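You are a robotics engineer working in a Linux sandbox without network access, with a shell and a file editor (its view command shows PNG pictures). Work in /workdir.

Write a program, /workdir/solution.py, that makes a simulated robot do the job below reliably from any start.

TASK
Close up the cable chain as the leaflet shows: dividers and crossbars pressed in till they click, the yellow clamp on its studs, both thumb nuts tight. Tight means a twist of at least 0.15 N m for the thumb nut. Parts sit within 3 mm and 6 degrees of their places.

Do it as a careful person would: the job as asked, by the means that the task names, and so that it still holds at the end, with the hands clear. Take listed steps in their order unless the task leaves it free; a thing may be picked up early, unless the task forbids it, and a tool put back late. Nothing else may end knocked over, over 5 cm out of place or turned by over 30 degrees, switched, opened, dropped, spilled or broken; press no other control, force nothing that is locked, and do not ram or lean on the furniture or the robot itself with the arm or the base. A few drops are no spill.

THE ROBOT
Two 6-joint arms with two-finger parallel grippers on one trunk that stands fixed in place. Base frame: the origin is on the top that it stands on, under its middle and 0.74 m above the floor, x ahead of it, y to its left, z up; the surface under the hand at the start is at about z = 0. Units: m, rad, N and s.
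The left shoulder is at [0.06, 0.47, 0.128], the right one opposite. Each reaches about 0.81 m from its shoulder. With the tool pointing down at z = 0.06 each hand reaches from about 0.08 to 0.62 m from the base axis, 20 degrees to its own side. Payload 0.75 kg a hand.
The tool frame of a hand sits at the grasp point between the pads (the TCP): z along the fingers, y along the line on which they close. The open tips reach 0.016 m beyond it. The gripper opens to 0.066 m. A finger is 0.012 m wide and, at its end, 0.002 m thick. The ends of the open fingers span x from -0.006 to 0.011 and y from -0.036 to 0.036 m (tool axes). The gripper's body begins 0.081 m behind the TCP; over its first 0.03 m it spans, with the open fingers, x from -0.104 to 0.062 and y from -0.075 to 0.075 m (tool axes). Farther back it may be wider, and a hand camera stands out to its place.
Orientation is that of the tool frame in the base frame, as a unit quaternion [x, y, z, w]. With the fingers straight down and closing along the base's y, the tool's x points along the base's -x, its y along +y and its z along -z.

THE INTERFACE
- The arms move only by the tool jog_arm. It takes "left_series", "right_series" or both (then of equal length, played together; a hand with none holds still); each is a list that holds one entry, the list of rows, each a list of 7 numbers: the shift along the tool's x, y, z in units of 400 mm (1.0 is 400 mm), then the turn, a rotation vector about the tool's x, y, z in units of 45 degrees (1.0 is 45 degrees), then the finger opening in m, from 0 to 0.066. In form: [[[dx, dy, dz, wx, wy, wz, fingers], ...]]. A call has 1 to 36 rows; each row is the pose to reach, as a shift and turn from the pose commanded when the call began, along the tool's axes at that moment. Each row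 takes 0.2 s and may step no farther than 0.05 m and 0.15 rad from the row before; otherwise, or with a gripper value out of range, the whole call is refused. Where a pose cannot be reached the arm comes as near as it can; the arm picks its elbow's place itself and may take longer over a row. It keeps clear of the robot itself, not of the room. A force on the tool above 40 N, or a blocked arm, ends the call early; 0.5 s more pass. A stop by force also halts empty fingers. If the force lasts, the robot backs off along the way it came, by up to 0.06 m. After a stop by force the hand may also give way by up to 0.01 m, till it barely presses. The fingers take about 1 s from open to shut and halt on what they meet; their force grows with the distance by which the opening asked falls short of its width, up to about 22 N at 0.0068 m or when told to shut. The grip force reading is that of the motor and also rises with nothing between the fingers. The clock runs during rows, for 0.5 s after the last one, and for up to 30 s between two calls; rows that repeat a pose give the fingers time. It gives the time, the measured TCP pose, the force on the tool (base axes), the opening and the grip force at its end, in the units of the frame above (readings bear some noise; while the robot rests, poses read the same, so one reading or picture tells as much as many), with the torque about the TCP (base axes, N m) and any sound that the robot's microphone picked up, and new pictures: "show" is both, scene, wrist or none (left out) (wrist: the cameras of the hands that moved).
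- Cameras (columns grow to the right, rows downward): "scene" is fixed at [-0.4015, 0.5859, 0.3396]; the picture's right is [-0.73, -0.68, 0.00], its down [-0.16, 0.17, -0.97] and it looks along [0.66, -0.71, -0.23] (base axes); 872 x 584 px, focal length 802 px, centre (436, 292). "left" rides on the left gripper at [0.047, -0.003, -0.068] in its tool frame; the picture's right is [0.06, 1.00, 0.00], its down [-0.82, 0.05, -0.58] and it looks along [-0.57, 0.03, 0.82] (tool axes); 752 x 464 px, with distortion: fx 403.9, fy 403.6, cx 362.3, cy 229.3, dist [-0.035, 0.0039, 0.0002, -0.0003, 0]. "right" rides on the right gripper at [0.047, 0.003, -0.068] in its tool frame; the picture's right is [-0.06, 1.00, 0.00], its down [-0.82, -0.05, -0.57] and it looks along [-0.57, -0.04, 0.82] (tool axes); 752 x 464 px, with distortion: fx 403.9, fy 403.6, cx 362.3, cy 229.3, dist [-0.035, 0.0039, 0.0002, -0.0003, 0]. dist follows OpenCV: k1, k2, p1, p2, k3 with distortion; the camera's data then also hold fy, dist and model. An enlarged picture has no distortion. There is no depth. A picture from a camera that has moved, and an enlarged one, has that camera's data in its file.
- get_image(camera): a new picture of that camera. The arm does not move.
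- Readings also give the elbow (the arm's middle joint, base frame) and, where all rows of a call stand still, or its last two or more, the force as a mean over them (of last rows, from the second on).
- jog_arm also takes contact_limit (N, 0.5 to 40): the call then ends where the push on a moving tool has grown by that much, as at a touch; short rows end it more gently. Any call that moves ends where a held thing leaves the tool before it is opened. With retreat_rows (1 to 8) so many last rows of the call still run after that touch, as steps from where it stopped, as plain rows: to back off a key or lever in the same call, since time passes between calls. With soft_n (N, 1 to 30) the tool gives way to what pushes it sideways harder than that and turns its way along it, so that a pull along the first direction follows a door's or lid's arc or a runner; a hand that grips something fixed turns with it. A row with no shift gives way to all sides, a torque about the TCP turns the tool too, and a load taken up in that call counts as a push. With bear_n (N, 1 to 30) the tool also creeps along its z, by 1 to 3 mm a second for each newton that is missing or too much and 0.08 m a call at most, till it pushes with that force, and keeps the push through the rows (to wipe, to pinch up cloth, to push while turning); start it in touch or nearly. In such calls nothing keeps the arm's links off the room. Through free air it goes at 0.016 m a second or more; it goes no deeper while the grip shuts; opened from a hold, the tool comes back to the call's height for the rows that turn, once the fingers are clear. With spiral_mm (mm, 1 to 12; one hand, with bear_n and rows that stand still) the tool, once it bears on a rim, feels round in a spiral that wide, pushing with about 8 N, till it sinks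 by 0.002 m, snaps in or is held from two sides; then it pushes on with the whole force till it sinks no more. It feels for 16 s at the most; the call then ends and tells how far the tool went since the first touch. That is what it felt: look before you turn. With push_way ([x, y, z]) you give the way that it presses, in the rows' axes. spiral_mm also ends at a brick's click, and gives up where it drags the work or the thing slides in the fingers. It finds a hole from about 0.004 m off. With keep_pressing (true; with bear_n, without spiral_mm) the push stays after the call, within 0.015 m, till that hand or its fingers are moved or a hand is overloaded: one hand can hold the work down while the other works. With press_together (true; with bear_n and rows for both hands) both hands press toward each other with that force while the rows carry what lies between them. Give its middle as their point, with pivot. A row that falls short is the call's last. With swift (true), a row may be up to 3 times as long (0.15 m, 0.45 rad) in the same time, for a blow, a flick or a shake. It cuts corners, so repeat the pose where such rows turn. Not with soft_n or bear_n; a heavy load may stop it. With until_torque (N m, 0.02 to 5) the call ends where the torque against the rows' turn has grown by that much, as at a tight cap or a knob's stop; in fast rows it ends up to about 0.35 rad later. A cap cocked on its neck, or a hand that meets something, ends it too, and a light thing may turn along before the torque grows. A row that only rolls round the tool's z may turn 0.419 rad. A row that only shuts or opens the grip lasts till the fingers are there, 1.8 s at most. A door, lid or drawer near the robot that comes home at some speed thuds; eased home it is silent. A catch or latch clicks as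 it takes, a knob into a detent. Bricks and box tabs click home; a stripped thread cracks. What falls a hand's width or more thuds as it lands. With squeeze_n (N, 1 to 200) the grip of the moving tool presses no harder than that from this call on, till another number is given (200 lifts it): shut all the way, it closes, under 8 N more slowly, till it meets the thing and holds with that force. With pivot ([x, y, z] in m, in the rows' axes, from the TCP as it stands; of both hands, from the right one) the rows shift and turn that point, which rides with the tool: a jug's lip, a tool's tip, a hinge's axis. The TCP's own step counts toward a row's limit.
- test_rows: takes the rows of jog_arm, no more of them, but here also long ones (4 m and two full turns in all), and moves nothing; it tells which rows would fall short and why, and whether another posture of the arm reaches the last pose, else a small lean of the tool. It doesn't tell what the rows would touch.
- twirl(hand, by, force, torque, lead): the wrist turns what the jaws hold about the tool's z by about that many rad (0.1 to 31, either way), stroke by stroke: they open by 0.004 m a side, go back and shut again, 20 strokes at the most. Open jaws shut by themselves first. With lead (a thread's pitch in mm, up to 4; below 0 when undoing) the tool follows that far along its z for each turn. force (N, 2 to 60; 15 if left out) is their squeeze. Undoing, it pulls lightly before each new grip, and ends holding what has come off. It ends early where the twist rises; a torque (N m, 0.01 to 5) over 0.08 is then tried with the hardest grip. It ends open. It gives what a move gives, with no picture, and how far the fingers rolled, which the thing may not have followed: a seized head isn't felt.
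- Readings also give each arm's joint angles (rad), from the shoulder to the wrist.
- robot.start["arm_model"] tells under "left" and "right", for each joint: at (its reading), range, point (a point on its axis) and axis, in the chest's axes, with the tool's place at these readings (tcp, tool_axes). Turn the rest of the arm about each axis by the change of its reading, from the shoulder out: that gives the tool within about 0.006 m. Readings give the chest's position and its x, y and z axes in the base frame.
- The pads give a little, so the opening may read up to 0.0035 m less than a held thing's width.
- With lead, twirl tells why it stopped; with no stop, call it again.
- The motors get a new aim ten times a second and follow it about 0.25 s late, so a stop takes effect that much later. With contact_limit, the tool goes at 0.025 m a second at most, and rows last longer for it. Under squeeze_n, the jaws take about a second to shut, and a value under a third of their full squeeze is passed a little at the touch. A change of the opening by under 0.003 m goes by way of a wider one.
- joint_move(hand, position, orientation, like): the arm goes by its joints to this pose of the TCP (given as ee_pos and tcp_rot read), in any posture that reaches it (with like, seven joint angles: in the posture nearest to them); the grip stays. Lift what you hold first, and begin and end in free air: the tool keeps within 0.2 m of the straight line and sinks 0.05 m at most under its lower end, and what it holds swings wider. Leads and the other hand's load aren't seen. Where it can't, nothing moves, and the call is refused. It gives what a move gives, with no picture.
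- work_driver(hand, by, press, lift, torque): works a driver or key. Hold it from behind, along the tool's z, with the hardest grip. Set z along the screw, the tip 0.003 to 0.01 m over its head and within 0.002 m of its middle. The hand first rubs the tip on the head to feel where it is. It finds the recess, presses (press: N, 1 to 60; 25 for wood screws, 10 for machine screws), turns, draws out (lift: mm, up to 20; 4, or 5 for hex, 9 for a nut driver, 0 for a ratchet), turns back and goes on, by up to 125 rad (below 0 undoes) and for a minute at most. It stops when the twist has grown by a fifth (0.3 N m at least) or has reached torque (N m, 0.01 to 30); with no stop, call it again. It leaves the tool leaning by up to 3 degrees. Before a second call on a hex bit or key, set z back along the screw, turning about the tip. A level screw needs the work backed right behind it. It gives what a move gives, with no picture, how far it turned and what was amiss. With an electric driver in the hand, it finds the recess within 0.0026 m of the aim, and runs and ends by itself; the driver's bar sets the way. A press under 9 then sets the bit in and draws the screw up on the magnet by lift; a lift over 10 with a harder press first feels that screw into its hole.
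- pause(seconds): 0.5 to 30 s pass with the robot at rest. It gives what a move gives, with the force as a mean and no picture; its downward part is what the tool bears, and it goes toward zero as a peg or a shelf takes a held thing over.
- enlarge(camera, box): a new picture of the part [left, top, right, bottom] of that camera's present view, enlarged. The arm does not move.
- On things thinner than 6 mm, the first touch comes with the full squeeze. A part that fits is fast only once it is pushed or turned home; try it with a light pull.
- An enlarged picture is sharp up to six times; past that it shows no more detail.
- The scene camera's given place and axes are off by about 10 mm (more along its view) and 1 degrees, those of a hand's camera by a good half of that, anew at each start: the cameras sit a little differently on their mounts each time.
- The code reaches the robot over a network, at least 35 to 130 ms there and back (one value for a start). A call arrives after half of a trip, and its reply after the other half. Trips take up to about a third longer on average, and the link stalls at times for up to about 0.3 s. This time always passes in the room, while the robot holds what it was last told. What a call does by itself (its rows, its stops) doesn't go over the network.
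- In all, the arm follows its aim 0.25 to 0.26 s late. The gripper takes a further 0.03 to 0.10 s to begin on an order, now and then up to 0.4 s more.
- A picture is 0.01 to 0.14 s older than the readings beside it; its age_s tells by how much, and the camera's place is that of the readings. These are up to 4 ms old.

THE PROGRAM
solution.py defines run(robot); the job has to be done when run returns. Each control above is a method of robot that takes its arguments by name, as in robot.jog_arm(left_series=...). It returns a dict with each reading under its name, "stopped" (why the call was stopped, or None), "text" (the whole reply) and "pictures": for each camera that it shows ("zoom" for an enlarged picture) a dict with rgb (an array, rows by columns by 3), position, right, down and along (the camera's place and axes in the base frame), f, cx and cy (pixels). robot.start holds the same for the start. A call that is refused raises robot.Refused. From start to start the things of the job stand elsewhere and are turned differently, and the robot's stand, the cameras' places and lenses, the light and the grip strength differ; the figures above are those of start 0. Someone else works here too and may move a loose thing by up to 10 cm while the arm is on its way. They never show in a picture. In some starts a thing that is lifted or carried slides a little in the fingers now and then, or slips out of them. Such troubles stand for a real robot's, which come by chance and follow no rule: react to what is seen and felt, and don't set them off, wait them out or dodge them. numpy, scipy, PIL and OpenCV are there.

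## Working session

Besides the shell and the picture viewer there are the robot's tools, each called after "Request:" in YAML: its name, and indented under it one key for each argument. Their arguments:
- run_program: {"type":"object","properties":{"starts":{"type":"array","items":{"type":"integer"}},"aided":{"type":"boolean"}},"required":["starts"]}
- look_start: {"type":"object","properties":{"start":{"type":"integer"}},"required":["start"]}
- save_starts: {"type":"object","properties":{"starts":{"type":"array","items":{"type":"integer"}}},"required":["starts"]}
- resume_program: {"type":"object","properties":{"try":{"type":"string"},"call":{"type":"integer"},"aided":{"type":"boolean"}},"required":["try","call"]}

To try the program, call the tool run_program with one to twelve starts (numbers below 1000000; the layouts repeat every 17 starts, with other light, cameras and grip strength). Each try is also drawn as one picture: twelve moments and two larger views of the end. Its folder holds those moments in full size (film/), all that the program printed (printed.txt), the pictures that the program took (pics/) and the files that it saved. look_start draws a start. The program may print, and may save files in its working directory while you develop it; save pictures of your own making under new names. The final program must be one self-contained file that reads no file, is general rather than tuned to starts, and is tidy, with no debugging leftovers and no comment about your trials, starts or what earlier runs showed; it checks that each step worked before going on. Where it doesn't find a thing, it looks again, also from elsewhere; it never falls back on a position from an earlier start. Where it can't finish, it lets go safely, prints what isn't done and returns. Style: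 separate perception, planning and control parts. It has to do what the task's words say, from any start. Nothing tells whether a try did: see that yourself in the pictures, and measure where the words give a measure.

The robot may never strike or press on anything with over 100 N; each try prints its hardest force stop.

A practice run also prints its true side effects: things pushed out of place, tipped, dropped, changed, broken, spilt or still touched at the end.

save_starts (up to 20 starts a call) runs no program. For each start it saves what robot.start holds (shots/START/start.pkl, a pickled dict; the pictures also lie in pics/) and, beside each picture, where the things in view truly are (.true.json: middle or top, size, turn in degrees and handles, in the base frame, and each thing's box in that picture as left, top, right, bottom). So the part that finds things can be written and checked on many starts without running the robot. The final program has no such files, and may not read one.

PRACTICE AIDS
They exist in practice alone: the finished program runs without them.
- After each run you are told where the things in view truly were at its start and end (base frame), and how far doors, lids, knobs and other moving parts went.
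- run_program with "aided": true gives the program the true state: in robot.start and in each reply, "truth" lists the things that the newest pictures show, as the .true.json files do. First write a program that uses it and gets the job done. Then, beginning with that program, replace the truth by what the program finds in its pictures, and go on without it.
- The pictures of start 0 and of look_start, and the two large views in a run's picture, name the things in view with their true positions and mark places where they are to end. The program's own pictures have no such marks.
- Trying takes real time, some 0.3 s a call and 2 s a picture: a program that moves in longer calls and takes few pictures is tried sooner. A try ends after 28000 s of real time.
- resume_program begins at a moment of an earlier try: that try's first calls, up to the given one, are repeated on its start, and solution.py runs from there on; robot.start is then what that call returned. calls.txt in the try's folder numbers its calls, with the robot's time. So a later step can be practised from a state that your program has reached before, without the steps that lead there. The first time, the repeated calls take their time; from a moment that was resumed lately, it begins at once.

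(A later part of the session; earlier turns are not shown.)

```bash
cd /workdir/dev && cat src/f_find.py src/g_bench.py
```

```text
# ======================================================================================
# Perception: the hand cameras, and finding things by their colours
# ======================================================================================

# A colour's warmth, greenness and lightness, taken from its logarithm and counted from the
# table's, hardly depend on light and camera. A tone is a range for each of the three.
TONE_AXES = np.array([[1, 0, -1], [-0.5, 1, -0.5], LUMINANCE]).T
TONES = {
    'table': ((-0.12, 0.1), (-0.05, 0.08), (-0.7, 0.4)),
    'grey': ((-0.05, 0.12), (-0.22, -0.06), (0.05, 1.0)),
    'dark': ((-0.06, 0.14), (-0.22, -0.06), (-1.6, -0.12)),
    'yellow': ((0.45, 3.0), (0.07, 1.0), (-0.9, 1.0)),
    'orange': ((0.65, 3.0), (-0.33, 0.05), (-1.0, 0.3)),
    'red': ((0.6, 3.0), (-1.5, -0.35), (-1.4, 0.3)),
    'green': ((-1.0, -0.15), (0.2, 1.0), (-1.0, 0.4)),
    'blue': ((-2.0, -0.45), (-0.4, 0.05), (-1.2, 0.3)),
}

# A chart is a view of the table from straight above, with rows along x and columns along y.
CELL = 2.5 * MM
CHART = np.stack(np.meshgrid(np.arange(-0.5, 0.7, CELL), np.arange(-0.7, 0.7, CELL),
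                             indexing='ij'), -1)


def has_tone(colours, tone, margin=0.0):
    low, high = np.transpose(TONES[tone])
    return cv2.inRange(colours, low - margin, high + margin) > 0


class Pattern:
    """How a thing looks from above: rectangles (mm) that should or should not have a tone.

    Each patch is a tone, a weight and its rectangles. A perfect match scores 1.
    """

    def __init__(self, height, yaws, patches):
        self.height, self.yaws, self.patches = height * MM, yaws, patches
        self.tones = {tone for tone, _, _ in patches}
        farthest = max(np.hypot(*np.abs(area).max(1)) for _, _, areas in patches for area in areas)
        self.radius = int(np.ceil(farthest * MM / CELL))

    def stencils(self, yaw):
        steps = np.arange(-self.radius, self.radius + 1) * CELL / MM
        x, y = np.moveaxis(np.stack(np.meshgrid(steps, steps, indexing='ij'), -1)
                           @ turn(z=yaw)[:2, :2], -1, 0)
        stencils = {tone: np.zeros(x.shape, np.float32) for tone in self.tones}
        for tone, weight, areas in self.patches:
            inside = np.any([(x >= xs[0]) & (x <= xs[1]) & (y >= ys[0]) & (y <= ys[1])
                             for xs, ys in areas], 0)
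            stencils[tone] += weight * inside / inside.sum()
        return stencils

    def search(self, charts, least, most=8):
        """Scores and poses on the table of the best matches in charts of each tone."""
        rows, columns = np.nonzero(np.any([chart != 0 for chart in charts.values()], 0))
        if not len(rows):
            return []
        window = np.s_[rows.min():rows.max() + 1, columns.min():columns.max() + 1]
        scores = np.array([sum(cv2.filter2D(charts[tone][window], -1, stencil,
                                            borderType=cv2.BORDER_CONSTANT)
                               for tone, stencil in self.stencils(yaw).items())
                           for yaw in self.yaws])
        best, places, matches = scores.max(0), CHART[window], []
        while best.max() > least and len(matches) < most:
            cell = np.unravel_index(best.argmax(), best.shape)
            placed = shift(*places[cell]) @ turn(z=self.yaws[scores[:, cell[0], cell[1]].argmax()])
            matches.append((best[cell], placed))
            offsets = np.abs((places - places[cell]) @ placed[:2, :2])
            best[np.all(offsets < (0.018, self.radius * CELL), -1)] = -1
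        return matches


def blob_pattern(tone, width, length, height):
    """The pattern of a plain rectangle that stands out from what is around it."""
    x, y, yaws = width / 2, length / 2, range(-90, 90, 10) if width != length else [0]
    rim = [((s * (x + 9) - 3, s * (x + 9) + 3), (-y, y)) for s in (-1, 1)]
    ends = [((-x, x), (s * (y + 9) - 4, s * (y + 9) + 4)) for s in (-1, 1)]
    return Pattern(height, yaws, [(tone, 0.65, [((2 - x, x - 2), (2 - y, y - 2))]),
                                  (tone, -0.25, rim), (tone, -0.1, ends)])


HOSES = (('blue', -34), ('green', 0), ('red', 34))
STATION_PATTERN = Pattern(20, range(-30, 31, 2), [
    *((tone, 0.2, [(around(x, 12), (-250, 200))]) for tone, x in HOSES),
    *((tone, -0.07, [(around(x, 12), y) for y in ((-310, -255), (205, 260))]) for tone, x in HOSES),
    ('yellow', 0.19, [(around(x, 12), y) for _, x in HOSES for y in ((-272, -252), (202, 222))])])
LEAFLET_PATTERN = Pattern(0, range(-20, 21, 2), [
    ('table', 0.35, [((-20, -2), (-210, 210))]), ('table', -0.45, [((2, 40), (-208, 208))]),
    ('table', 0.2, [((0, 60), y) for y in ((-240, -213), (213, 240))])])


ORIENTATIONS = Rotation.random(2500, random_state=0).as_matrix()
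BEARINGS = np.array([turn(z=yaw)[:2, 0] for yaw in range(0, 360, 20)])
BLURRED_RIM = 0.004


def poses_filling(rays, model):
    """Poses in the camera frame at which a model's outline about fills a bundle of rays.

    There is one for each orientation, and those that fill it best come first.
    """
    sight = unit(rays.mean(0))
    across = np.linalg.svd(sight[None])[2][1:]
    ways = BEARINGS @ across
    extents = (rays @ ways.T / (rays @ sight)[:, None]).max(0) + BLURRED_RIM
    reaches = (ways @ ORIENTATIONS @ model.corners.T).max(2)
    terms = np.c_[-BEARINGS, extents]
    places = reaches @ np.linalg.pinv(terms).T
    misfits = np.linalg.norm(reaches - places @ terms.T, axis=1) / places[:, 2]
    for k in np.argsort(misfits):
        placed = shift(*places[k] @ np.vstack([across, sight]))
        placed[:3, :3] = ORIENTATIONS[k]
        yield placed


class Eye:
    """A hand's camera. `mount` is the hand's pose in the camera frame."""

    def __init__(self, arm):
        self.arm = arm
        stated = Picture(arm.robot.start['pictures'][arm.side]).stated
        self.mount = inverse(stated) @ arm.kinematics.forward(arm.joints)[0]

    def shoot(self):
        side = self.arm.side
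        return View(self, Picture(self.arm.robot.get_image(camera=side)['pictures'][side]))

    def find_mount(self, views):
        """Measure the mount by the outline of the fingers. Tells whether they were recognised."""
        offsets = np.vstack([np.zeros(3), np.eye(3), -np.eye(3)]) * 7 * MM
        best = max((fit_edges(view.picture, fingers_model(view.gap), self.mount,
                              [8 * MM] * 3 + [0.006] * 3, reaches=(30, 12, 5, 3), spacing=3,
                              ground=self.mount @ shift(z=0.2) @ turn(x=180),
                              start=shift(*offset) @ self.mount)
                    for view in views for offset in offsets), key=lambda fit: fit.count)
        if best.support > 0.5:
            self.mount = best.placed
        return best.support > 0.5


class View:
    """A hand camera's picture. Its poses are in the station's frame as that is known by now.

    `known` is a list of the things known to be there, as pairs of model and pose.
    """

    def __init__(self, eye, picture):
        self.eye, self.picture = eye, picture
        self.joints, self.gap = eye.arm.joints, eye.arm.gap

    @property
    def hand(self):
        return self.eye.arm.hand_at(self.joints)

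    @property
    def ground(self):
        """The station's pose in the camera frame."""
        return self.eye.mount @ inverse(self.hand)

    def before_camera(self, known):
        ground = self.ground
        return ([(fingers_model(self.gap), self.eye.mount)]
                + [(model, ground @ placed) for model, placed in known])

    def fit(self, model, guess, slack, known, start=None, **options):
        """Fit a model to the picture, beginning at `start` or else at the guess."""
        ground = self.ground
        fit = fit_edges(self.picture, model, ground @ guess, slack, self.before_camera(known),
                        None if model is STATION else ground,
                        start=None if start is None else ground @ start, **options)
        return Fit(inverse(ground) @ fit.placed, fit.support, fit.count, fit.doubt)


class Tones:
    """The tones seen in a view, beside those to be expected from what is known."""

    STEP = 2.0

    def __init__(self, view, known):
        picture, self.ground = view.picture, view.ground
        shape = (int(picture.height / self.STEP), int(picture.width / self.STEP))
        self.lens = np.eye(3)
        self.lens[:2] = np.c_[np.diag(picture.focal), picture.centre] / self.STEP
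        rays = np.stack([*np.indices(shape)[::-1], np.ones(shape)], -1) @ np.linalg.inv(self.lens).T
        self.rays, hits = rays, Hits(rays.reshape(-1, 3), view.before_camera(known), self.ground)
        descent = rays @ self.ground[:3, 2]
        self.heights = inverse(self.ground)[2, 3] + descent * hits.depth.reshape(shape)
        blind = (((hits.thing == 0) | (hits.material == MATERIAL['unknown'])).reshape(shape)
                 | (descent > -0.42 * np.linalg.norm(rays, axis=-1)))
        self.clear = cv2.dilate(blind.astype(np.uint8), np.ones((5, 5))) == 0
        seen = np.log(picture.colours(picture.project(rays)) + 12) @ TONE_AXES
        bare = seen[self.clear & (hits.thing == -1).reshape(shape)]
        table = PALETTE[MATERIAL['table']] @ TONE_AXES
        self.expected = (hits.expected() @ TONE_AXES - table).reshape(seen.shape)
        for spread in ((0.9, 0.11, 1.2), (0.15, 0.05, 0.6), (0.08, 0.04, 0.4)):
            alike = bare[np.all(np.abs(bare - table) < spread, 1)]
            table = np.median(alike, 0) if len(alike) > 50 else table
        self.seen = seen - table

    def unexplained(self, tone):
        """The pixels that show a tone although nothing known there has it."""
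        explained = has_tone(self.expected, tone, 0.06) & (self.heights > 0.5 * MM)
        return self.clear & has_tone(self.seen, tone) & ~explained

    def blobs(self, tone):
        """The rays through each of the largest patches of unexplained pixels."""
        mask = cv2.morphologyEx(self.unexplained(tone).astype(np.uint8), cv2.MORPH_OPEN, np.ones((3, 3)))
        labels = cv2.connectedComponents(cv2.dilate(mask, np.ones((7, 7))))[1] * mask
        sizes = np.bincount(labels[labels > 0])
        return [self.rays[labels == label] for label in np.argsort(-sizes)[:3] if sizes[label] > 50]

    def chart(self, tone, height):
        """Where a tone shows at a height: 1 if nothing known explains it, -1 where it is plainly
        absent, and 0 where that cannot be told."""
        absent = self.clear & ~has_tone(self.seen, tone) & (self.heights < 0.012)
        votes = 1.0 * self.unexplained(tone) - absent
        cells = np.array([[0, CELL, CHART[0, 0, 0]], [CELL, 0, CHART[0, 0, 1]],
                          [0, 0, height], [0, 0, 1]])
        return cv2.warpPerspective(votes.astype(np.float32), self.lens @ self.ground[:3] @ cells,
                                   CHART.shape[1::-1], flags=cv2.INTER_LINEAR | cv2.WARP_INVERSE_MAP)

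    def charts(self, pattern, raised=0.0):
        return {tone: self.chart(tone, pattern.height + raised) for tone in pattern.tones}


# ======================================================================================
# Perception: what lies where on the bench
# ======================================================================================

class Kind:
    """A kind of loose part. Sizes are given in mm, angles in degrees.

    spans     how wide it is between the fingers along each of its axes
    symmetry  a turn about its z after which it looks the same
    rests     the ways in which it lies: its pose over a level surface, and its look from above
    holds     places for the fingertips in its frame with the hand's heading, the best one first
    tilted    more holds, each with a lean of the hand, for a part that has fallen over
    touch     the height over its seat at which it first touches; at `engaged` it has gone in
    radius    how far from its middle it has to fit
    slack     how far from where it was last seen it is looked for
    """

    def __init__(self, name, model, spans, symmetry, rests, holds, touch, engaged, radius, slack,
                 tilted=()):
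        self.name, self.model, self.symmetry = name, model, symmetry
        self.rests, self.holds, self.tilted = rests, holds, tilted
        (self.tone,) = rests[0][1].tones
        self.spans, self.radius = np.multiply(spans, MM), radius * MM
        self.touch, self.engaged = touch * MM, engaged * MM
        self.slack = np.r_[np.multiply(slack[:3], MM), np.radians(slack[3:])]

    def width(self, grip):
        """How wide the part is between the fingers when it has this pose in the hand."""
        return self.spans[np.argmax(np.abs(grip[1, :3]))]

    def alike(self, a, b, distance, angle):
        """Whether two poses of such a part differ by less than a distance and an angle."""
        between = inverse(a) @ b
        yaw = wrap(heading(between), self.symmetry) * (self.symmetry > 90)
        return np.linalg.norm(between[:3, 3]) < distance and np.hypot(yaw, tilt(between)) < angle


DIVIDERS = Kind(
    'divider', DIVIDER, spans=(26, 4, 44), symmetry=180,
    rests=[*((shift(0, s * 2 * MM, 2 * MM) @ turn(x=s * 90), blob_pattern('orange', 26, 40, 4))
             for s in (1, -1)),
           *((shift(z=13 * MM) @ turn(x=s * 90) @ turn(z=90), None) for s in (1, -1))],
    holds=[(0, 0, 2, 0)],
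    tilted=[(0, 1.7, 8, 90, 52), (0, 1, 8, 90, 35), (0, 0, 8, 90, 70), (0, -1.3, 3, 90, 90),
            *((s * 3, 0, z, 0, s * lean) for z, lean in ((7, 50), (3, 90), (-4, 130)) for s in (1, -1))],
    touch=7, engaged=4, radius=7, slack=(2, 3, 1.2, 3, 3, 5))
CROSSBARS = Kind(
    'crossbar', CROSSBAR, spans=(21.8, 114, 7.4), symmetry=180,
    rests=[(shift(z=4 * MM), blob_pattern('grey', 22, 110, 11))],
    holds=[(0, y, -2, -90) for y in (24, 6, 40, -40)],
    touch=7.8, engaged=3, radius=53, slack=(10, 10, 6, 6, 6, 10))
CLAMPS = Kind(
    'clamp', CLAMP, spans=(24, 144, 18), symmetry=180,
    rests=[(shift(z=9 * MM), blob_pattern('yellow', 24, 144, 15))],
    holds=[(0, y, -3, 90) for y in (-28, -8, -44)],
    touch=32, engaged=28.5, radius=58, slack=(10, 10, 3, 2, 2, 10))
NUTS = Kind(
    'thumb nut', NUT, spans=(23.3, 23.3, 16), symmetry=15,
    rests=[(shift(z=8 * MM), blob_pattern('dark', 23, 23, 12)),
           *((shift(0, s * 2.5 * MM, 12 * MM) @ turn(x=s * 90), blob_pattern('dark', 23, 14, 16))
             for s in (1, -1)),
           (shift(z=8 * MM) @ turn(x=180), blob_pattern('yellow', 17, 17, 15))],
    holds=[(-2.5, 0, z, 0) for z in (-2, 2)],
    tilted=[(-3, 0, 0, 0, 48), (-4, 0, 2.5, 0, 90), (1.6, 0, 4.2, 0, -138), (0, 0, 6, 0, 180)],
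    touch=14, engaged=10.5, radius=3, slack=(10, 10, 3, 3, 3, 30))

FALLEN_SLACK = np.r_[[7 * MM] * 3, np.radians([10] * 3)]
CLICKING = (DIVIDERS, CROSSBARS)
MOST_LIFTS = 3

# Where the parts belong, in the order of the leaflet's steps.
SEATS = {
    DIVIDERS: [shift(x * MM, y * MM, 0.023) @ turn(z=90) for x, y in SLOTS],
    CROSSBARS: [shift(0, y * MM, 0.050) @ turn(z=90) for y in OPEN_LINKS],
    CLAMPS: [shift(0, STUDS[0][1] * MM, 0.025) @ turn(z=90)],
    NUTS: [shift(x * MM, y * MM, 0.042) for x, y in STUDS],
}
RACK_SEATS = [shift(RACK_X * MM, y * MM, 0.026) for y in RACK_PLACES]
LEVELS = (0.0, 0.011, 0.024, 0.054)    # table, rack, hoses and chain walls
STRAYS = [np.eye(4), shift(x=0.006), shift(x=-0.006), shift(y=0.006), shift(y=-0.006), shift(z=0.008)]


class Part:
    """A part with its pose, and the hand's poses at which it could not be taken.

    A part is `stuck` if it sits in the mouth of a seat but pressing has not brought it home.
    """

    def __init__(self, kind, placed):
        self.kind, self.placed = kind, placed
        self.failed_holds, self.stuck = [], False

    @property
    def top(self):
        return carry(self.placed, self.kind.model.corners)[:, 2].max()

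    @property
    def slack(self):
        return self.kind.slack if tilt(self.placed) < 30 else FALLEN_SLACK


class Bench:
    """What is known about the things on the bench, in the station's frame."""

    def __init__(self, calibration):
        self.calibration = calibration
        self.loose, self.fitted = [], []
        self.leaflet = None
        self.last_lost, self.unsought = {}, set()
        self.failed_lifts = []

    def of(self, kind):
        return [part for part in self.loose if part.kind is kind]

    def movable(self, kind):
        """The loose parts of a kind, but for one that has stayed behind at lift after lift."""
        return [part for part in self.of(kind) if MOST_LIFTS > sum(
            np.linalg.norm(place - part.placed[:3, 3]) < 4 * MM for place in self.failed_lifts)]

    def known(self, without=()):
        """All known things as pairs of model and pose."""
        things = [(STATION, np.eye(4)), (ROBOT, inverse(self.calibration.station))]
        things += [(LEAFLET, self.leaflet)] if self.leaflet is not None else []
        return things + [(part.kind.model, part.placed) for part in self.loose + self.fitted
                         if part not in without]

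    def missing(self, kind):
        return len(SEATS[kind]) - sum(part.kind is kind for part in self.loose + self.fitted)

    def lose(self, part, place):
        """Note that a part has gone missing about a place."""
        if part in self.loose:
            self.loose.remove(part)
        self.last_lost[part.kind] = place
        self.unsought.add(part.kind)

    def within_reach(self, point):
        point = carry(self.calibration.station, point)
        return any(np.linalg.norm(point - arm.points[1]) < 0.7
                   for arm in self.calibration.kinematics.values())

    def _fit_station(self, view, others, reaches, start=None, slack=(0.05,) * 3 + (0.15,) * 3):
        return view.fit(STATION, np.eye(4), slack, self.known()[1:] + others, start, reaches=reaches)

    def _learn(self, view, fit):
        trusted = fit.support > 0.55 and fit.count > 120
        if trusted:
            self.calibration.learn(view.eye.arm.side, view.joints,
                                   inverse(view.hand) @ fit.placed, 4 * fit.doubt)
        return trusted

    def sight(self, view, others=()):
        """Improve the calibration with a view of the station. Tells whether it was recognised."""
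        doubt = self.calibration.sighting_doubt(view.eye.arm.side, view.joints)
        return any(self._learn(view, self._fit_station(view, list(others), reaches, slack=slack))
                   for reaches, slack in (((12, 5, 3), doubt), ((30, 14, 6, 3), 4 * doubt)))

    def find_station(self, views):
        """Find the station in the views of one hand that is not calibrated yet."""
        matches = [(score, placed, view) for view in views for score, placed
                   in STATION_PATTERN.search(Tones(view, []).charts(STATION_PATTERN), 0.12, 1)]
        matches.sort(key=lambda match: -match[0])
        fits = [(self._fit_station(view, [], (24, 12, 6, 3), placed @ shift(y=slip * MM)), view)
                for _, placed, view in matches[:2] for slip in (0, -PITCH, PITCH)]
        if not fits:
            return False
        fit, best = max(fits, key=lambda pair: pair[0].merit)
        if not self.calibration.last_joints:
            level = shift(*fit.placed[:2, 3]) @ turn(z=heading(fit.placed))
            self.calibration.first_guess, fit.placed = level, inverse(level) @ fit.placed
        if not self._learn(best, fit):
            return False
        for _, _, view in matches:
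            if view is not best:
                self.sight(view)
        return True

    def find_leaflet(self, views):
        """The leaflet stands behind the chain, where the bare table is seen to end."""
        charts = np.array([Tones(view, self.known()).chart('table', 0) for view in views])
        bare = np.where(charts.max(0) > 0.5, 1, charts.min(0))
        bare[(CHART[..., 0] < 0.065) | (CHART[..., 0] > 0.25)] = 0
        for _, placed in LEAFLET_PATTERN.search({'table': bare}, 0.3, 1):
            self.leaflet = placed

    def fit(self, view, part, starts=(np.eye(4),), reaches=(10, 5, 3), slack=None, least=0.5):
        """The best fit of a part about where it is thought to be, or None if it is not there.

        `starts` are changes of its pose to begin from, tried until one fits well.
        """
        fits = []
        for start in starts:
            fits.append(view.fit(part.kind.model, part.placed @ start,
                                 part.slack if slack is None else slack, self.known([part]),
                                 reaches=reaches, spacing=2.5))
            if fits[-1].support > 0.78 and fits[-1].count > 40:
                break
        return max((fit for fit in fits if fit.support > least and fit.count > 15), default=None,
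                   key=lambda fit: fit.support + 0.06 * (fit is fits[0]))

    def find_again(self, view, part, reaches):
        """Bring a part's pose up to date. If it is not there any more, look for it in the view."""
        fit = self.fit(view, part, STRAYS, reaches)
        if fit is None:
            self.lose(part, part.placed[:3, 3])
            self.discover([view], part.kind, anyhow=True)
            raise Mishap(f'a {part.kind.name} is not where it was')
        part.placed = fit.placed

    def _sighted(self, kind, placed, views):
        """The surest fit of such a part among some views, with its view, or None."""
        fits = [(fit, view) for view in views if (fit := self.fit(view, Part(kind, placed)))]
        return min(fits, key=lambda pair: np.trace(pair[0].doubt[:3, :3]) / pair[0].support ** 4,
                   default=None)

    def _is_new(self, kind, placed, view):
        """Whether a sighting is neither a fitted part nor in line with a known loose one."""
        place = placed[:3, 3]
        line = unit(place - inverse(view.ground)[:3, 3])
        offsets = [np.cross(part.placed[:3, 3] - place, line) for part in self.of(kind)]
        offsets += [part.placed[:3, 3] - place for part in self.fitted if part.kind is kind]
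        return all(np.linalg.norm(offset) > 0.016 for offset in offsets)

    def find_dividers(self, views):
        """Add the dividers that stand in the rack or in the chain."""
        lost = DIVIDERS in self.last_lost
        for placed in RACK_SEATS + SEATS[DIVIDERS] * lost:
            if (sighted := self._sighted(DIVIDERS, placed, views)) and sighted[0].support > 0.75 * lost:
                seen = sighted[0].placed
                if all(apart(part.placed, seen)[0] > 0.016 for part in self.loose + self.fitted):
                    upright = DIVIDERS.alike(seen, placed, 4 * MM, 8)
                    self.loose.append(Part(DIVIDERS, placed if upright else seen))

    def _sightings(self, views, tones, kind, rest, pattern, level):
        """Fits, with their views, where a pattern suggests a part lying in a way and at a level."""
        (tone,) = pattern.tones
        charts = np.array([each.chart(tone, pattern.height + level) for each in tones])
        for _, placed in pattern.search({tone: np.clip(charts.sum(0), -1, 1)}, 0.55):
            near = np.linalg.norm(CHART - placed[:2, 3], axis=-1) < kind.radius + 0.01
            shown = np.maximum(charts[:, near], 0).sum(1)
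            clearest = [views[k] for k in np.argsort(-shown)[:3] if shown[k] > 0]
            if self.within_reach(placed[:3, 3]):
                if sighting := self._sighted(kind, shift(z=level) @ placed @ rest, clearest):
                    yield sighting

    def _room(self, model, placed):
        """How far a thing at this pose would be from the table and from all that is known."""
        points = carry(placed, model.surface)
        return min(clearance(points, self.known(), 0.02), points[:, 2].min())

    def _tumbled(self, view, tones, kind):
        """Fits, with their view, of parts that lie in any way at all behind patches of their tone."""
        camera = inverse(view.ground)
        for rays in tones.blobs(kind.tone):
            guesses, fits = [], []
            for placed in poses_filling(rays, kind.model):
                if not any(kind.alike(placed, other, NEVER, 22) for other in guesses):
                    guesses.append(placed)
                if len(guesses) == 36:
                    break
            for placed in camera @ guesses:
                nearer = unit((camera - placed)[:3, 3])
                for _ in range(4):
                    placed = shift(*nearer * max(0.0, -self._room(kind.model, placed) - MM)) @ placed
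                fit = self.fit(view, Part(kind, placed), reaches=(14, 7, 3), slack=FALLEN_SLACK, least=0.7)
                if fit and fit.merit > 25 and abs(self._room(kind.model, fit.placed)) < 3.5 * MM:
                    fits.append(fit)
            if fits:
                yield max(fits, key=lambda fit: fit.merit), view

    def discover(self, views, kind, anyhow=False):
        """Add the new parts of a kind that the views show standing on the table or in the rack.

        With `anyhow` they may also have fallen over or lie on top of other things.
        """
        if kind is DIVIDERS:
            self.find_dividers(views[-1::-3])
        tones = [Tones(view, self.known()) for view in views]
        sightings = [sighting for rest, pattern in kind.rests if pattern and (anyhow or tilt(rest) < 1)
                     for level in (LEVELS if anyhow else LEVELS[:1])
                     for sighting in self._sightings(views, tones, kind, rest, pattern, level)]
        if anyhow and not any(fit.support > 0.8 for fit, _ in sightings):
            sightings += self._tumbled(views[-1], tones[-1], kind)
        for fit, view in sorted(sightings, key=lambda sighting: -sighting[0].support):
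            if self._is_new(kind, fit.placed, view) and (fit.support > 0.68 or tilt(fit.placed) < 30):
                self.loose.append(Part(kind, fit.placed))
```

```bash
cd /workdir/dev && cat src/h_plan.py
```

```text
# ======================================================================================
# Planning: grips, routes and viewpoints
# ======================================================================================

LEAN_COSTS = {0: 0.0, -10: 0.6, 10: 0.7, -20: 1.6, 20: 1.9, -30: 4.0, 30: 4.0}
MARGIN_COSTS = {6 * MM: 0.0, 3 * MM: 1.0, 1 * MM: 2.5}
STEEPEST_LEAN = 56
RELAY_COST = 2.5
DRAG_LENGTH = 0.025
RELEASE_MARGINS = (9 * MM, 6.5 * MM, 4.3 * MM)
TRAVEL_HEIGHT = 0.095
LANE_X = -0.08
NUT_STEP = np.pi / 6

# Points on the gripper's body and camera, with some room to spare.
BODY = np.vstack([box('unknown', (-108, 66), (-78, 78), (-200, -79)).surface(20 * MM),
                  box('unknown', (25, 75), (-25, 25), (-80, -55)).surface(12 * MM)])


@functools.cache
def hull(opening):
    """Points on the outside of the hand at an opening in m."""
    side = opening / 2 / MM + 32
    fingers = np.vstack([s.surface(3 * MM) for s in fingers_model(opening).solids[::2]])
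    return np.vstack([fingers, box('unknown', (-28, 22), (-side, side), (-80, -41)).surface(12 * MM),
                      BODY])


def downward(x, y, z, yaw, lean=0.0):
    """The hand with its fingertips at a point, leaning about the line on which they close."""
    return shift(x, y, z) @ turn(z=yaw) @ DOWN @ turn(y=lean) @ shift(*-FINGERTIP)


def grips_of(kind, tilted):
    """The poses that a part may have in the hand, with their costs, the cheapest first."""
    holds = [(0.9 * rank + cost, (*hold, lean))
             for rank, hold in enumerate(kind.holds) for lean, cost in LEAN_COSTS.items()]
    holds += [(8 + 0.3 * rank, hold) for rank, hold in enumerate(kind.tilted) if tilted]
    return [(cost, inverse(downward(x * MM, y * MM, z * MM, yaw, lean)))
            for cost, (x, y, z, yaw, lean) in sorted(holds)]


def turns_of(kind):
    return [turn(z=angle) for angle in range(0, 360, kind.symmetry)]


def cheapest(options, otherwise=None):
    """The option whose first entry is the least."""
    return min(options, key=lambda option: option[0], default=otherwise)


def overlap(part, hand):
    """How far below a part's top the lowest corner of the fingertips lies."""
    return part.top - carry(hand, FINGERTIP)[2] + 5 * MM * abs(hand[2, 0])


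class Transfer:
    """How an arm is to take a part and where it is to put it.

    `grip` is the part's pose in the hand once it is `turned` into a pose that looks the same.
    """

    def __init__(self, cost, arm, part, grip, turned, margin, goal):
        self.cost, self.arm, self.part, self.grip = cost, arm, part, grip
        self.turned, self.margin, self.goal = turned, margin, goal
        self.width, self.final = part.kind.width(grip), True

    @property
    def grasp(self):
        return self.part.placed @ self.turned @ inverse(self.grip)


class Planner:
    """Chooses arms, grips and ways by what they cost in reach and in room for the hand."""

    def __init__(self, bench, arms):
        self.bench, self.arms = bench, arms

    @staticmethod
    def strain(arm, hand):
        """What it costs an arm to work at a pose and just above it."""
        if tilt(hand @ DOWN) > STEEPEST_LEAN:
            return NEVER
        cost = 0.0
        for height in (0.025, 0.0):
            joints = arm.posture(shift(z=height) @ hand)
            if joints is None or joints[2] < 0.25:
                return NEVER
            cost = max(cost, 10 * max(0.0, 0.6 - joints[2]) + 5 * max(0.0, abs(joints[5]) - 2.6)
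                       + 3 * max(0.0, joints[2] - 2.45))
        return cost

    def crowding(self, hand, opening, without=(), wanted=4 * MM):
        """What it costs that the hand comes close to other things."""
        points = carry(hand, hull(opening))
        room = clearance(points, self.bench.known(without), wanted)
        return NEVER if min(room, points[:, 2].min()) < -1.5 * MM else 3 * (1 - room / wanted) ** 2

    def release_opening(self, hand, part, width):
        """The widest opening that there is room for when a part is let go of."""
        openings = [width + 2 * margin for margin in RELEASE_MARGINS]
        return min(openings, key=lambda opening: self.crowding(hand, opening, [part], 1.5 * MM))

    def _taking(self, arm, grip, part, bound):
        """The cost, turn and finger margin of the best way to take a part with a grip.

        Beside a thin part the fingers have to stay close, to land on what it lies on.
        """
        best = bound, None, None
        for turned in turns_of(part.kind):
            hand = part.placed @ turned @ inverse(grip)
            cost = self.strain(arm, hand) + 0.1 * apart(hand, arm.hand)[1] / 180
            cost += 1.5 * sum(distance < 8 * MM and angle < 8
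                              for distance, angle in (apart(hand, h) for h in part.failed_holds))
            option = best
            for margin, narrowness in MARGIN_COSTS.items():
                if cost + narrowness < option[0] and (margin < 4 * MM or overlap(part, hand) > 4.5 * MM):
                    crowding = self.crowding(hand, part.kind.width(grip) + 2 * margin, [part])
                    option = cheapest([option, (cost + narrowness + crowding, turned, margin)])
            if option is not best and not arm.meets_itself(hand):
                best = option
        return best

    def putting(self, arm, grip, kind, places, parts=(), height=0.0):
        """The cost and pose of the best way to bring a part to one of some places with a grip.

        The camera should face the middle of the station, as that is what it steers by.
        """
        best = NEVER, None
        for (rank, place), turned in itertools.product(enumerate(places), turns_of(kind)):
            hand = shift(z=height) @ place @ turned @ inverse(grip)
            cost = 0.3 * rank + 0.15 - 0.15 * unit(hand[:2, 3]) @ hand[:2, 0]
            if cost < best[0]:
                cost += self.strain(arm, hand)
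            if cost < best[0]:
                cost += self.crowding(hand, kind.width(grip) + 2 * RELEASE_MARGINS[-1], parts, 2 * MM)
                best = cheapest([best, (cost, place @ turned)])
        return best

    def transfer(self, parts, places, height=0.0, bound=NEVER, tilted=False):
        """The best way for one arm to bring one of the parts to one of the places, or None.

        The part is let go of at `height` above that place.
        """
        best, kind = None, parts[0].kind
        for (grip_cost, grip), arm in itertools.product(grips_of(kind, tilted), self.arms):
            if grip_cost >= bound:
                break
            put_cost, goal = self.putting(arm, grip, kind, places, parts, height)
            for part in parts if goal is not None else ():
                cost = grip_cost + put_cost + apart(part.placed, goal)[0]
                if cost < bound:
                    take_cost, turned, margin = self._taking(arm, grip, part, bound - cost)
                    if turned is not None:
                        bound = cost + take_cost
                        best = Transfer(bound, arm, part, grip, turned, margin, goal)
        return best

    def spots(self, kind, rest=None):
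        """Free places on the rack for a part, upright or lying, those best for both arms first."""
        if rest is None and kind is DIVIDERS:
            places = RACK_SEATS
        else:
            rest = turn(z=90 * (kind is CROSSBARS)) @ (kind.rests[0][0] if rest is None else rest)
            places = [shift(RACK_X * MM, y * MM, RACK_TOP * MM) @ rest for y in range(-88, 89, 44)]
        others = [(part.kind.model, part.placed) for part in self.bench.loose]
        return sorted((place for place in places
                       if clearance(carry(place, kind.model.surface), others, 0.03) > 0.025),
                      key=lambda place: abs((self.bench.calibration.station @ place)[1, 3]))

    def set_aside(self, parts):
        """The best way to put one of the parts on the rack, as upright as can be, or None."""
        kind = parts[0].kind
        for rest in [None, *(rest for rest, _ in kind.rests if 45 < tilt(rest) < 135)]:
            if best := self.transfer(parts, self.spots(kind, rest), tilted=True):
                best.final = False
                return best
        return None

    def delivery(self, parts, seat):
        """The next transfer on the way to a seat, straight there or to the rack first, or None."""
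        kind = parts[0].kind
        height = kind.engaged if kind in (CLAMPS, NUTS) else 0.0
        best = self.transfer(parts, [seat], height)
        for spot in self.spots(kind)[:2]:
            bound = (best.cost if best else NEVER) - RELAY_COST
            onward = bound > 0 and self.transfer([Part(kind, spot)], [seat], height, bound)
            first = onward and self.transfer(parts, [spot], 0.0, bound - onward.cost)
            if first:
                best, first.final = first, False
                best.cost += onward.cost + RELAY_COST
        return best or self.set_aside(parts)

    def in_the_way(self, kind, seat):
        """Loose parts of other kinds that filling a seat would shut in."""
        others = [part for other in SEATS if other is not kind for part in self.bench.movable(other)]
        return [part for part in others if clearance(
            carry(part.placed, part.kind.model.surface), [(kind.model, seat)], 0.03) < 0.02]

    def touching(self, point, yaws, part, way=np.eye(4)):
        """The arm and pose with which shut fingertips best come down on a point of a part, and
        then go some way with it. None if there are none."""
        best = NEVER, None
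        for (lean, cost), yaw, arm in itertools.product(LEAN_COSTS.items(), yaws, self.arms):
            hand = downward(*point, yaw, lean)
            cost += max(self.strain(arm, hand), self.strain(arm, way @ hand))
            cost += 0.3 * apart(hand, arm.hand)[1] / 180
            if cost < best[0]:
                cost += max(self.crowding(each, 0.0, [part]) for each in (hand, way @ hand))
                best = cheapest([best, (cost, (arm, hand))])
        return best[1]

    def freeing(self, part):
        """For dragging a hemmed-in part into the open: the arm, its pose on the part, and the way."""
        points = carry(part.placed, part.kind.model.surface)
        points, others = points[points[:, 2] > part.placed[2, 3]], self.bench.known([part])
        ways = DRAG_LENGTH * np.array([turn(z=yaw)[:3, 0] for yaw in range(0, 360, 30)])
        for way in sorted(ways, key=lambda way: -sum(clearance(points + share * way, others, 0.03)
                                                     for share in (0.3, 0.6, 1.0)))[:3]:
            top = (*part.placed[:2, 3], part.top)
            if touching := self.touching(top, range(0, 360, 45), part, shift(*way)):
                return *touching, shift(*way)
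        raise Mishap(f'the {part.kind.name} is out of reach')

    def strokes(self, point):
        """For turning a nut with the fingertips at a point: the arm, its pose at the beginning
        of a stroke, and the longest stroke that keeps the hand clear of the leaflet."""
        options = []
        for arm in self.arms:
            hands = [shift(*point) @ turn(z=yaw) @ DOWN @ shift(z=-FINGERTIP[2])
                     for yaw in range(0, 360, 15)]
            postures = [(joints, hand) for hand in hands if (joints := arm.posture(hand)) is not None]
            postures.sort(key=lambda pair: pair[0][5])
            for free, run in itertools.groupby(postures, lambda pair: pair[0][2] > 0.25 and clearance(
                    carry(pair[1], BODY), self.bench.known(), 0.01) > 2 * MM):
                run = list(run)
                stroke = NUT_STEP * min((len(run) - 1) // 2, 9)
                if free and stroke > 0:
                    spare = (len(run) - 1 - round(2 * stroke / NUT_STEP)) // 2
                    options.append((1 / stroke + max(0.0, 0.6 - run[0][0][2]), arm, run[spare][1], stroke))
        if not options:
            raise Mishap('no arm can turn the nut')
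        return cheapest(options)[1:]

    def lookout(self, point, preferred_yaw):
        """An arm and a pose from which its camera looks down on a point, or None."""
        options = []
        for arm, yaw, (lean, cost) in itertools.product(self.arms, range(0, 360, 45),
                                                        ((20, 0.0), (0, 0.5), (-20, 1.5))):
            hand = downward(0, 0, 0, yaw, lean)
            hand = shift(*(point - carry(hand, (-0.035, 0, 0.15)))) @ hand
            cost += self.strain(arm, hand) + abs(wrap(yaw - preferred_yaw)) / 90
            if cost < NEVER and carry(hand, FINGERTIP)[2] > TRAVEL_HEIGHT:
                options.append((cost + self.crowding(hand, WIDE_OPEN, wanted=0.02), arm, hand))
        cost, arm, hand = cheapest(options, (NEVER, None, None))
        return (arm, hand) if cost < NEVER else None

    @staticmethod
    def drawn_in(arm, hand):
        """The pose itself or, if that is too far, the next one toward the shoulder."""
        inward = unit((arm.shoulder - hand[:3, 3]) * (1, 1, 0))
        for pull in np.arange(0, 0.25, 0.01):
            joints = arm.posture(shift(*inward * pull) @ hand)
            if joints is not None and joints[2] > 0.25:
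                return shift(*inward * pull) @ hand
        raise Mishap(f'{arm.side} arm finds no way')

    def tall_things(self):
        return [(model, placed) for model, placed in self.bench.known() if model in (ROBOT, LEAFLET)]

    def viewpoint(self, arm, hand, back):
        """A pose drawn back toward the camera's side as far as there is room, for a better view."""
        way = back * unit(hand[:3, 0] * (1, 1, 0))
        hands = [self.drawn_in(arm, shift(*share * way) @ hand) for share in (1, 0.5, 0)]
        return max(hands, key=lambda hand: clearance(carry(hand, BODY), self.tall_things(), 5 * MM))

    def route(self, arm, goal):
        """Poses that lead up, over everything on the bench and down to a goal.

        Where the straight way passes the leaflet or the robot too closely, it takes a lane
        between the two.
        """
        ends = [self.drawn_in(arm, shift(z=max(0.0, TRAVEL_HEIGHT - carry(hand, FINGERTIP)[2])) @ hand)
                for hand in (arm.hand, goal)]
        tall = self.tall_things()
        wanted = min(clearance(carry(hand, BODY), tall, 0.017) for hand in ends) - 2 * MM
        options = []
        for by_lane in ((), (0,), (1,), (0, 1)):
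            try:
                way = [ends[0], *(self.drawn_in(arm, shift(LANE_X - ends[k][0, 3]) @ ends[k])
                                  for k in by_lane), ends[1]]
            except Mishap:
                continue
            postures = [arm.posture(hand) for hand in way]
            room = min(clearance(carry(arm.hand_at(joints), BODY), tall, 0.02)
                       for a, b in zip(postures, postures[1:]) for joints in arm.line(a, b, 0.03))
            options.append((-room, way))
            if room >= wanted:
                break
        way = [arm.hand, *cheapest(options)[1]]
        return [hand for before, hand in zip(way, way[1:])
                if not np.allclose(hand, before, atol=MM) and not np.allclose(hand, goal, atol=MM)] + [goal]
```

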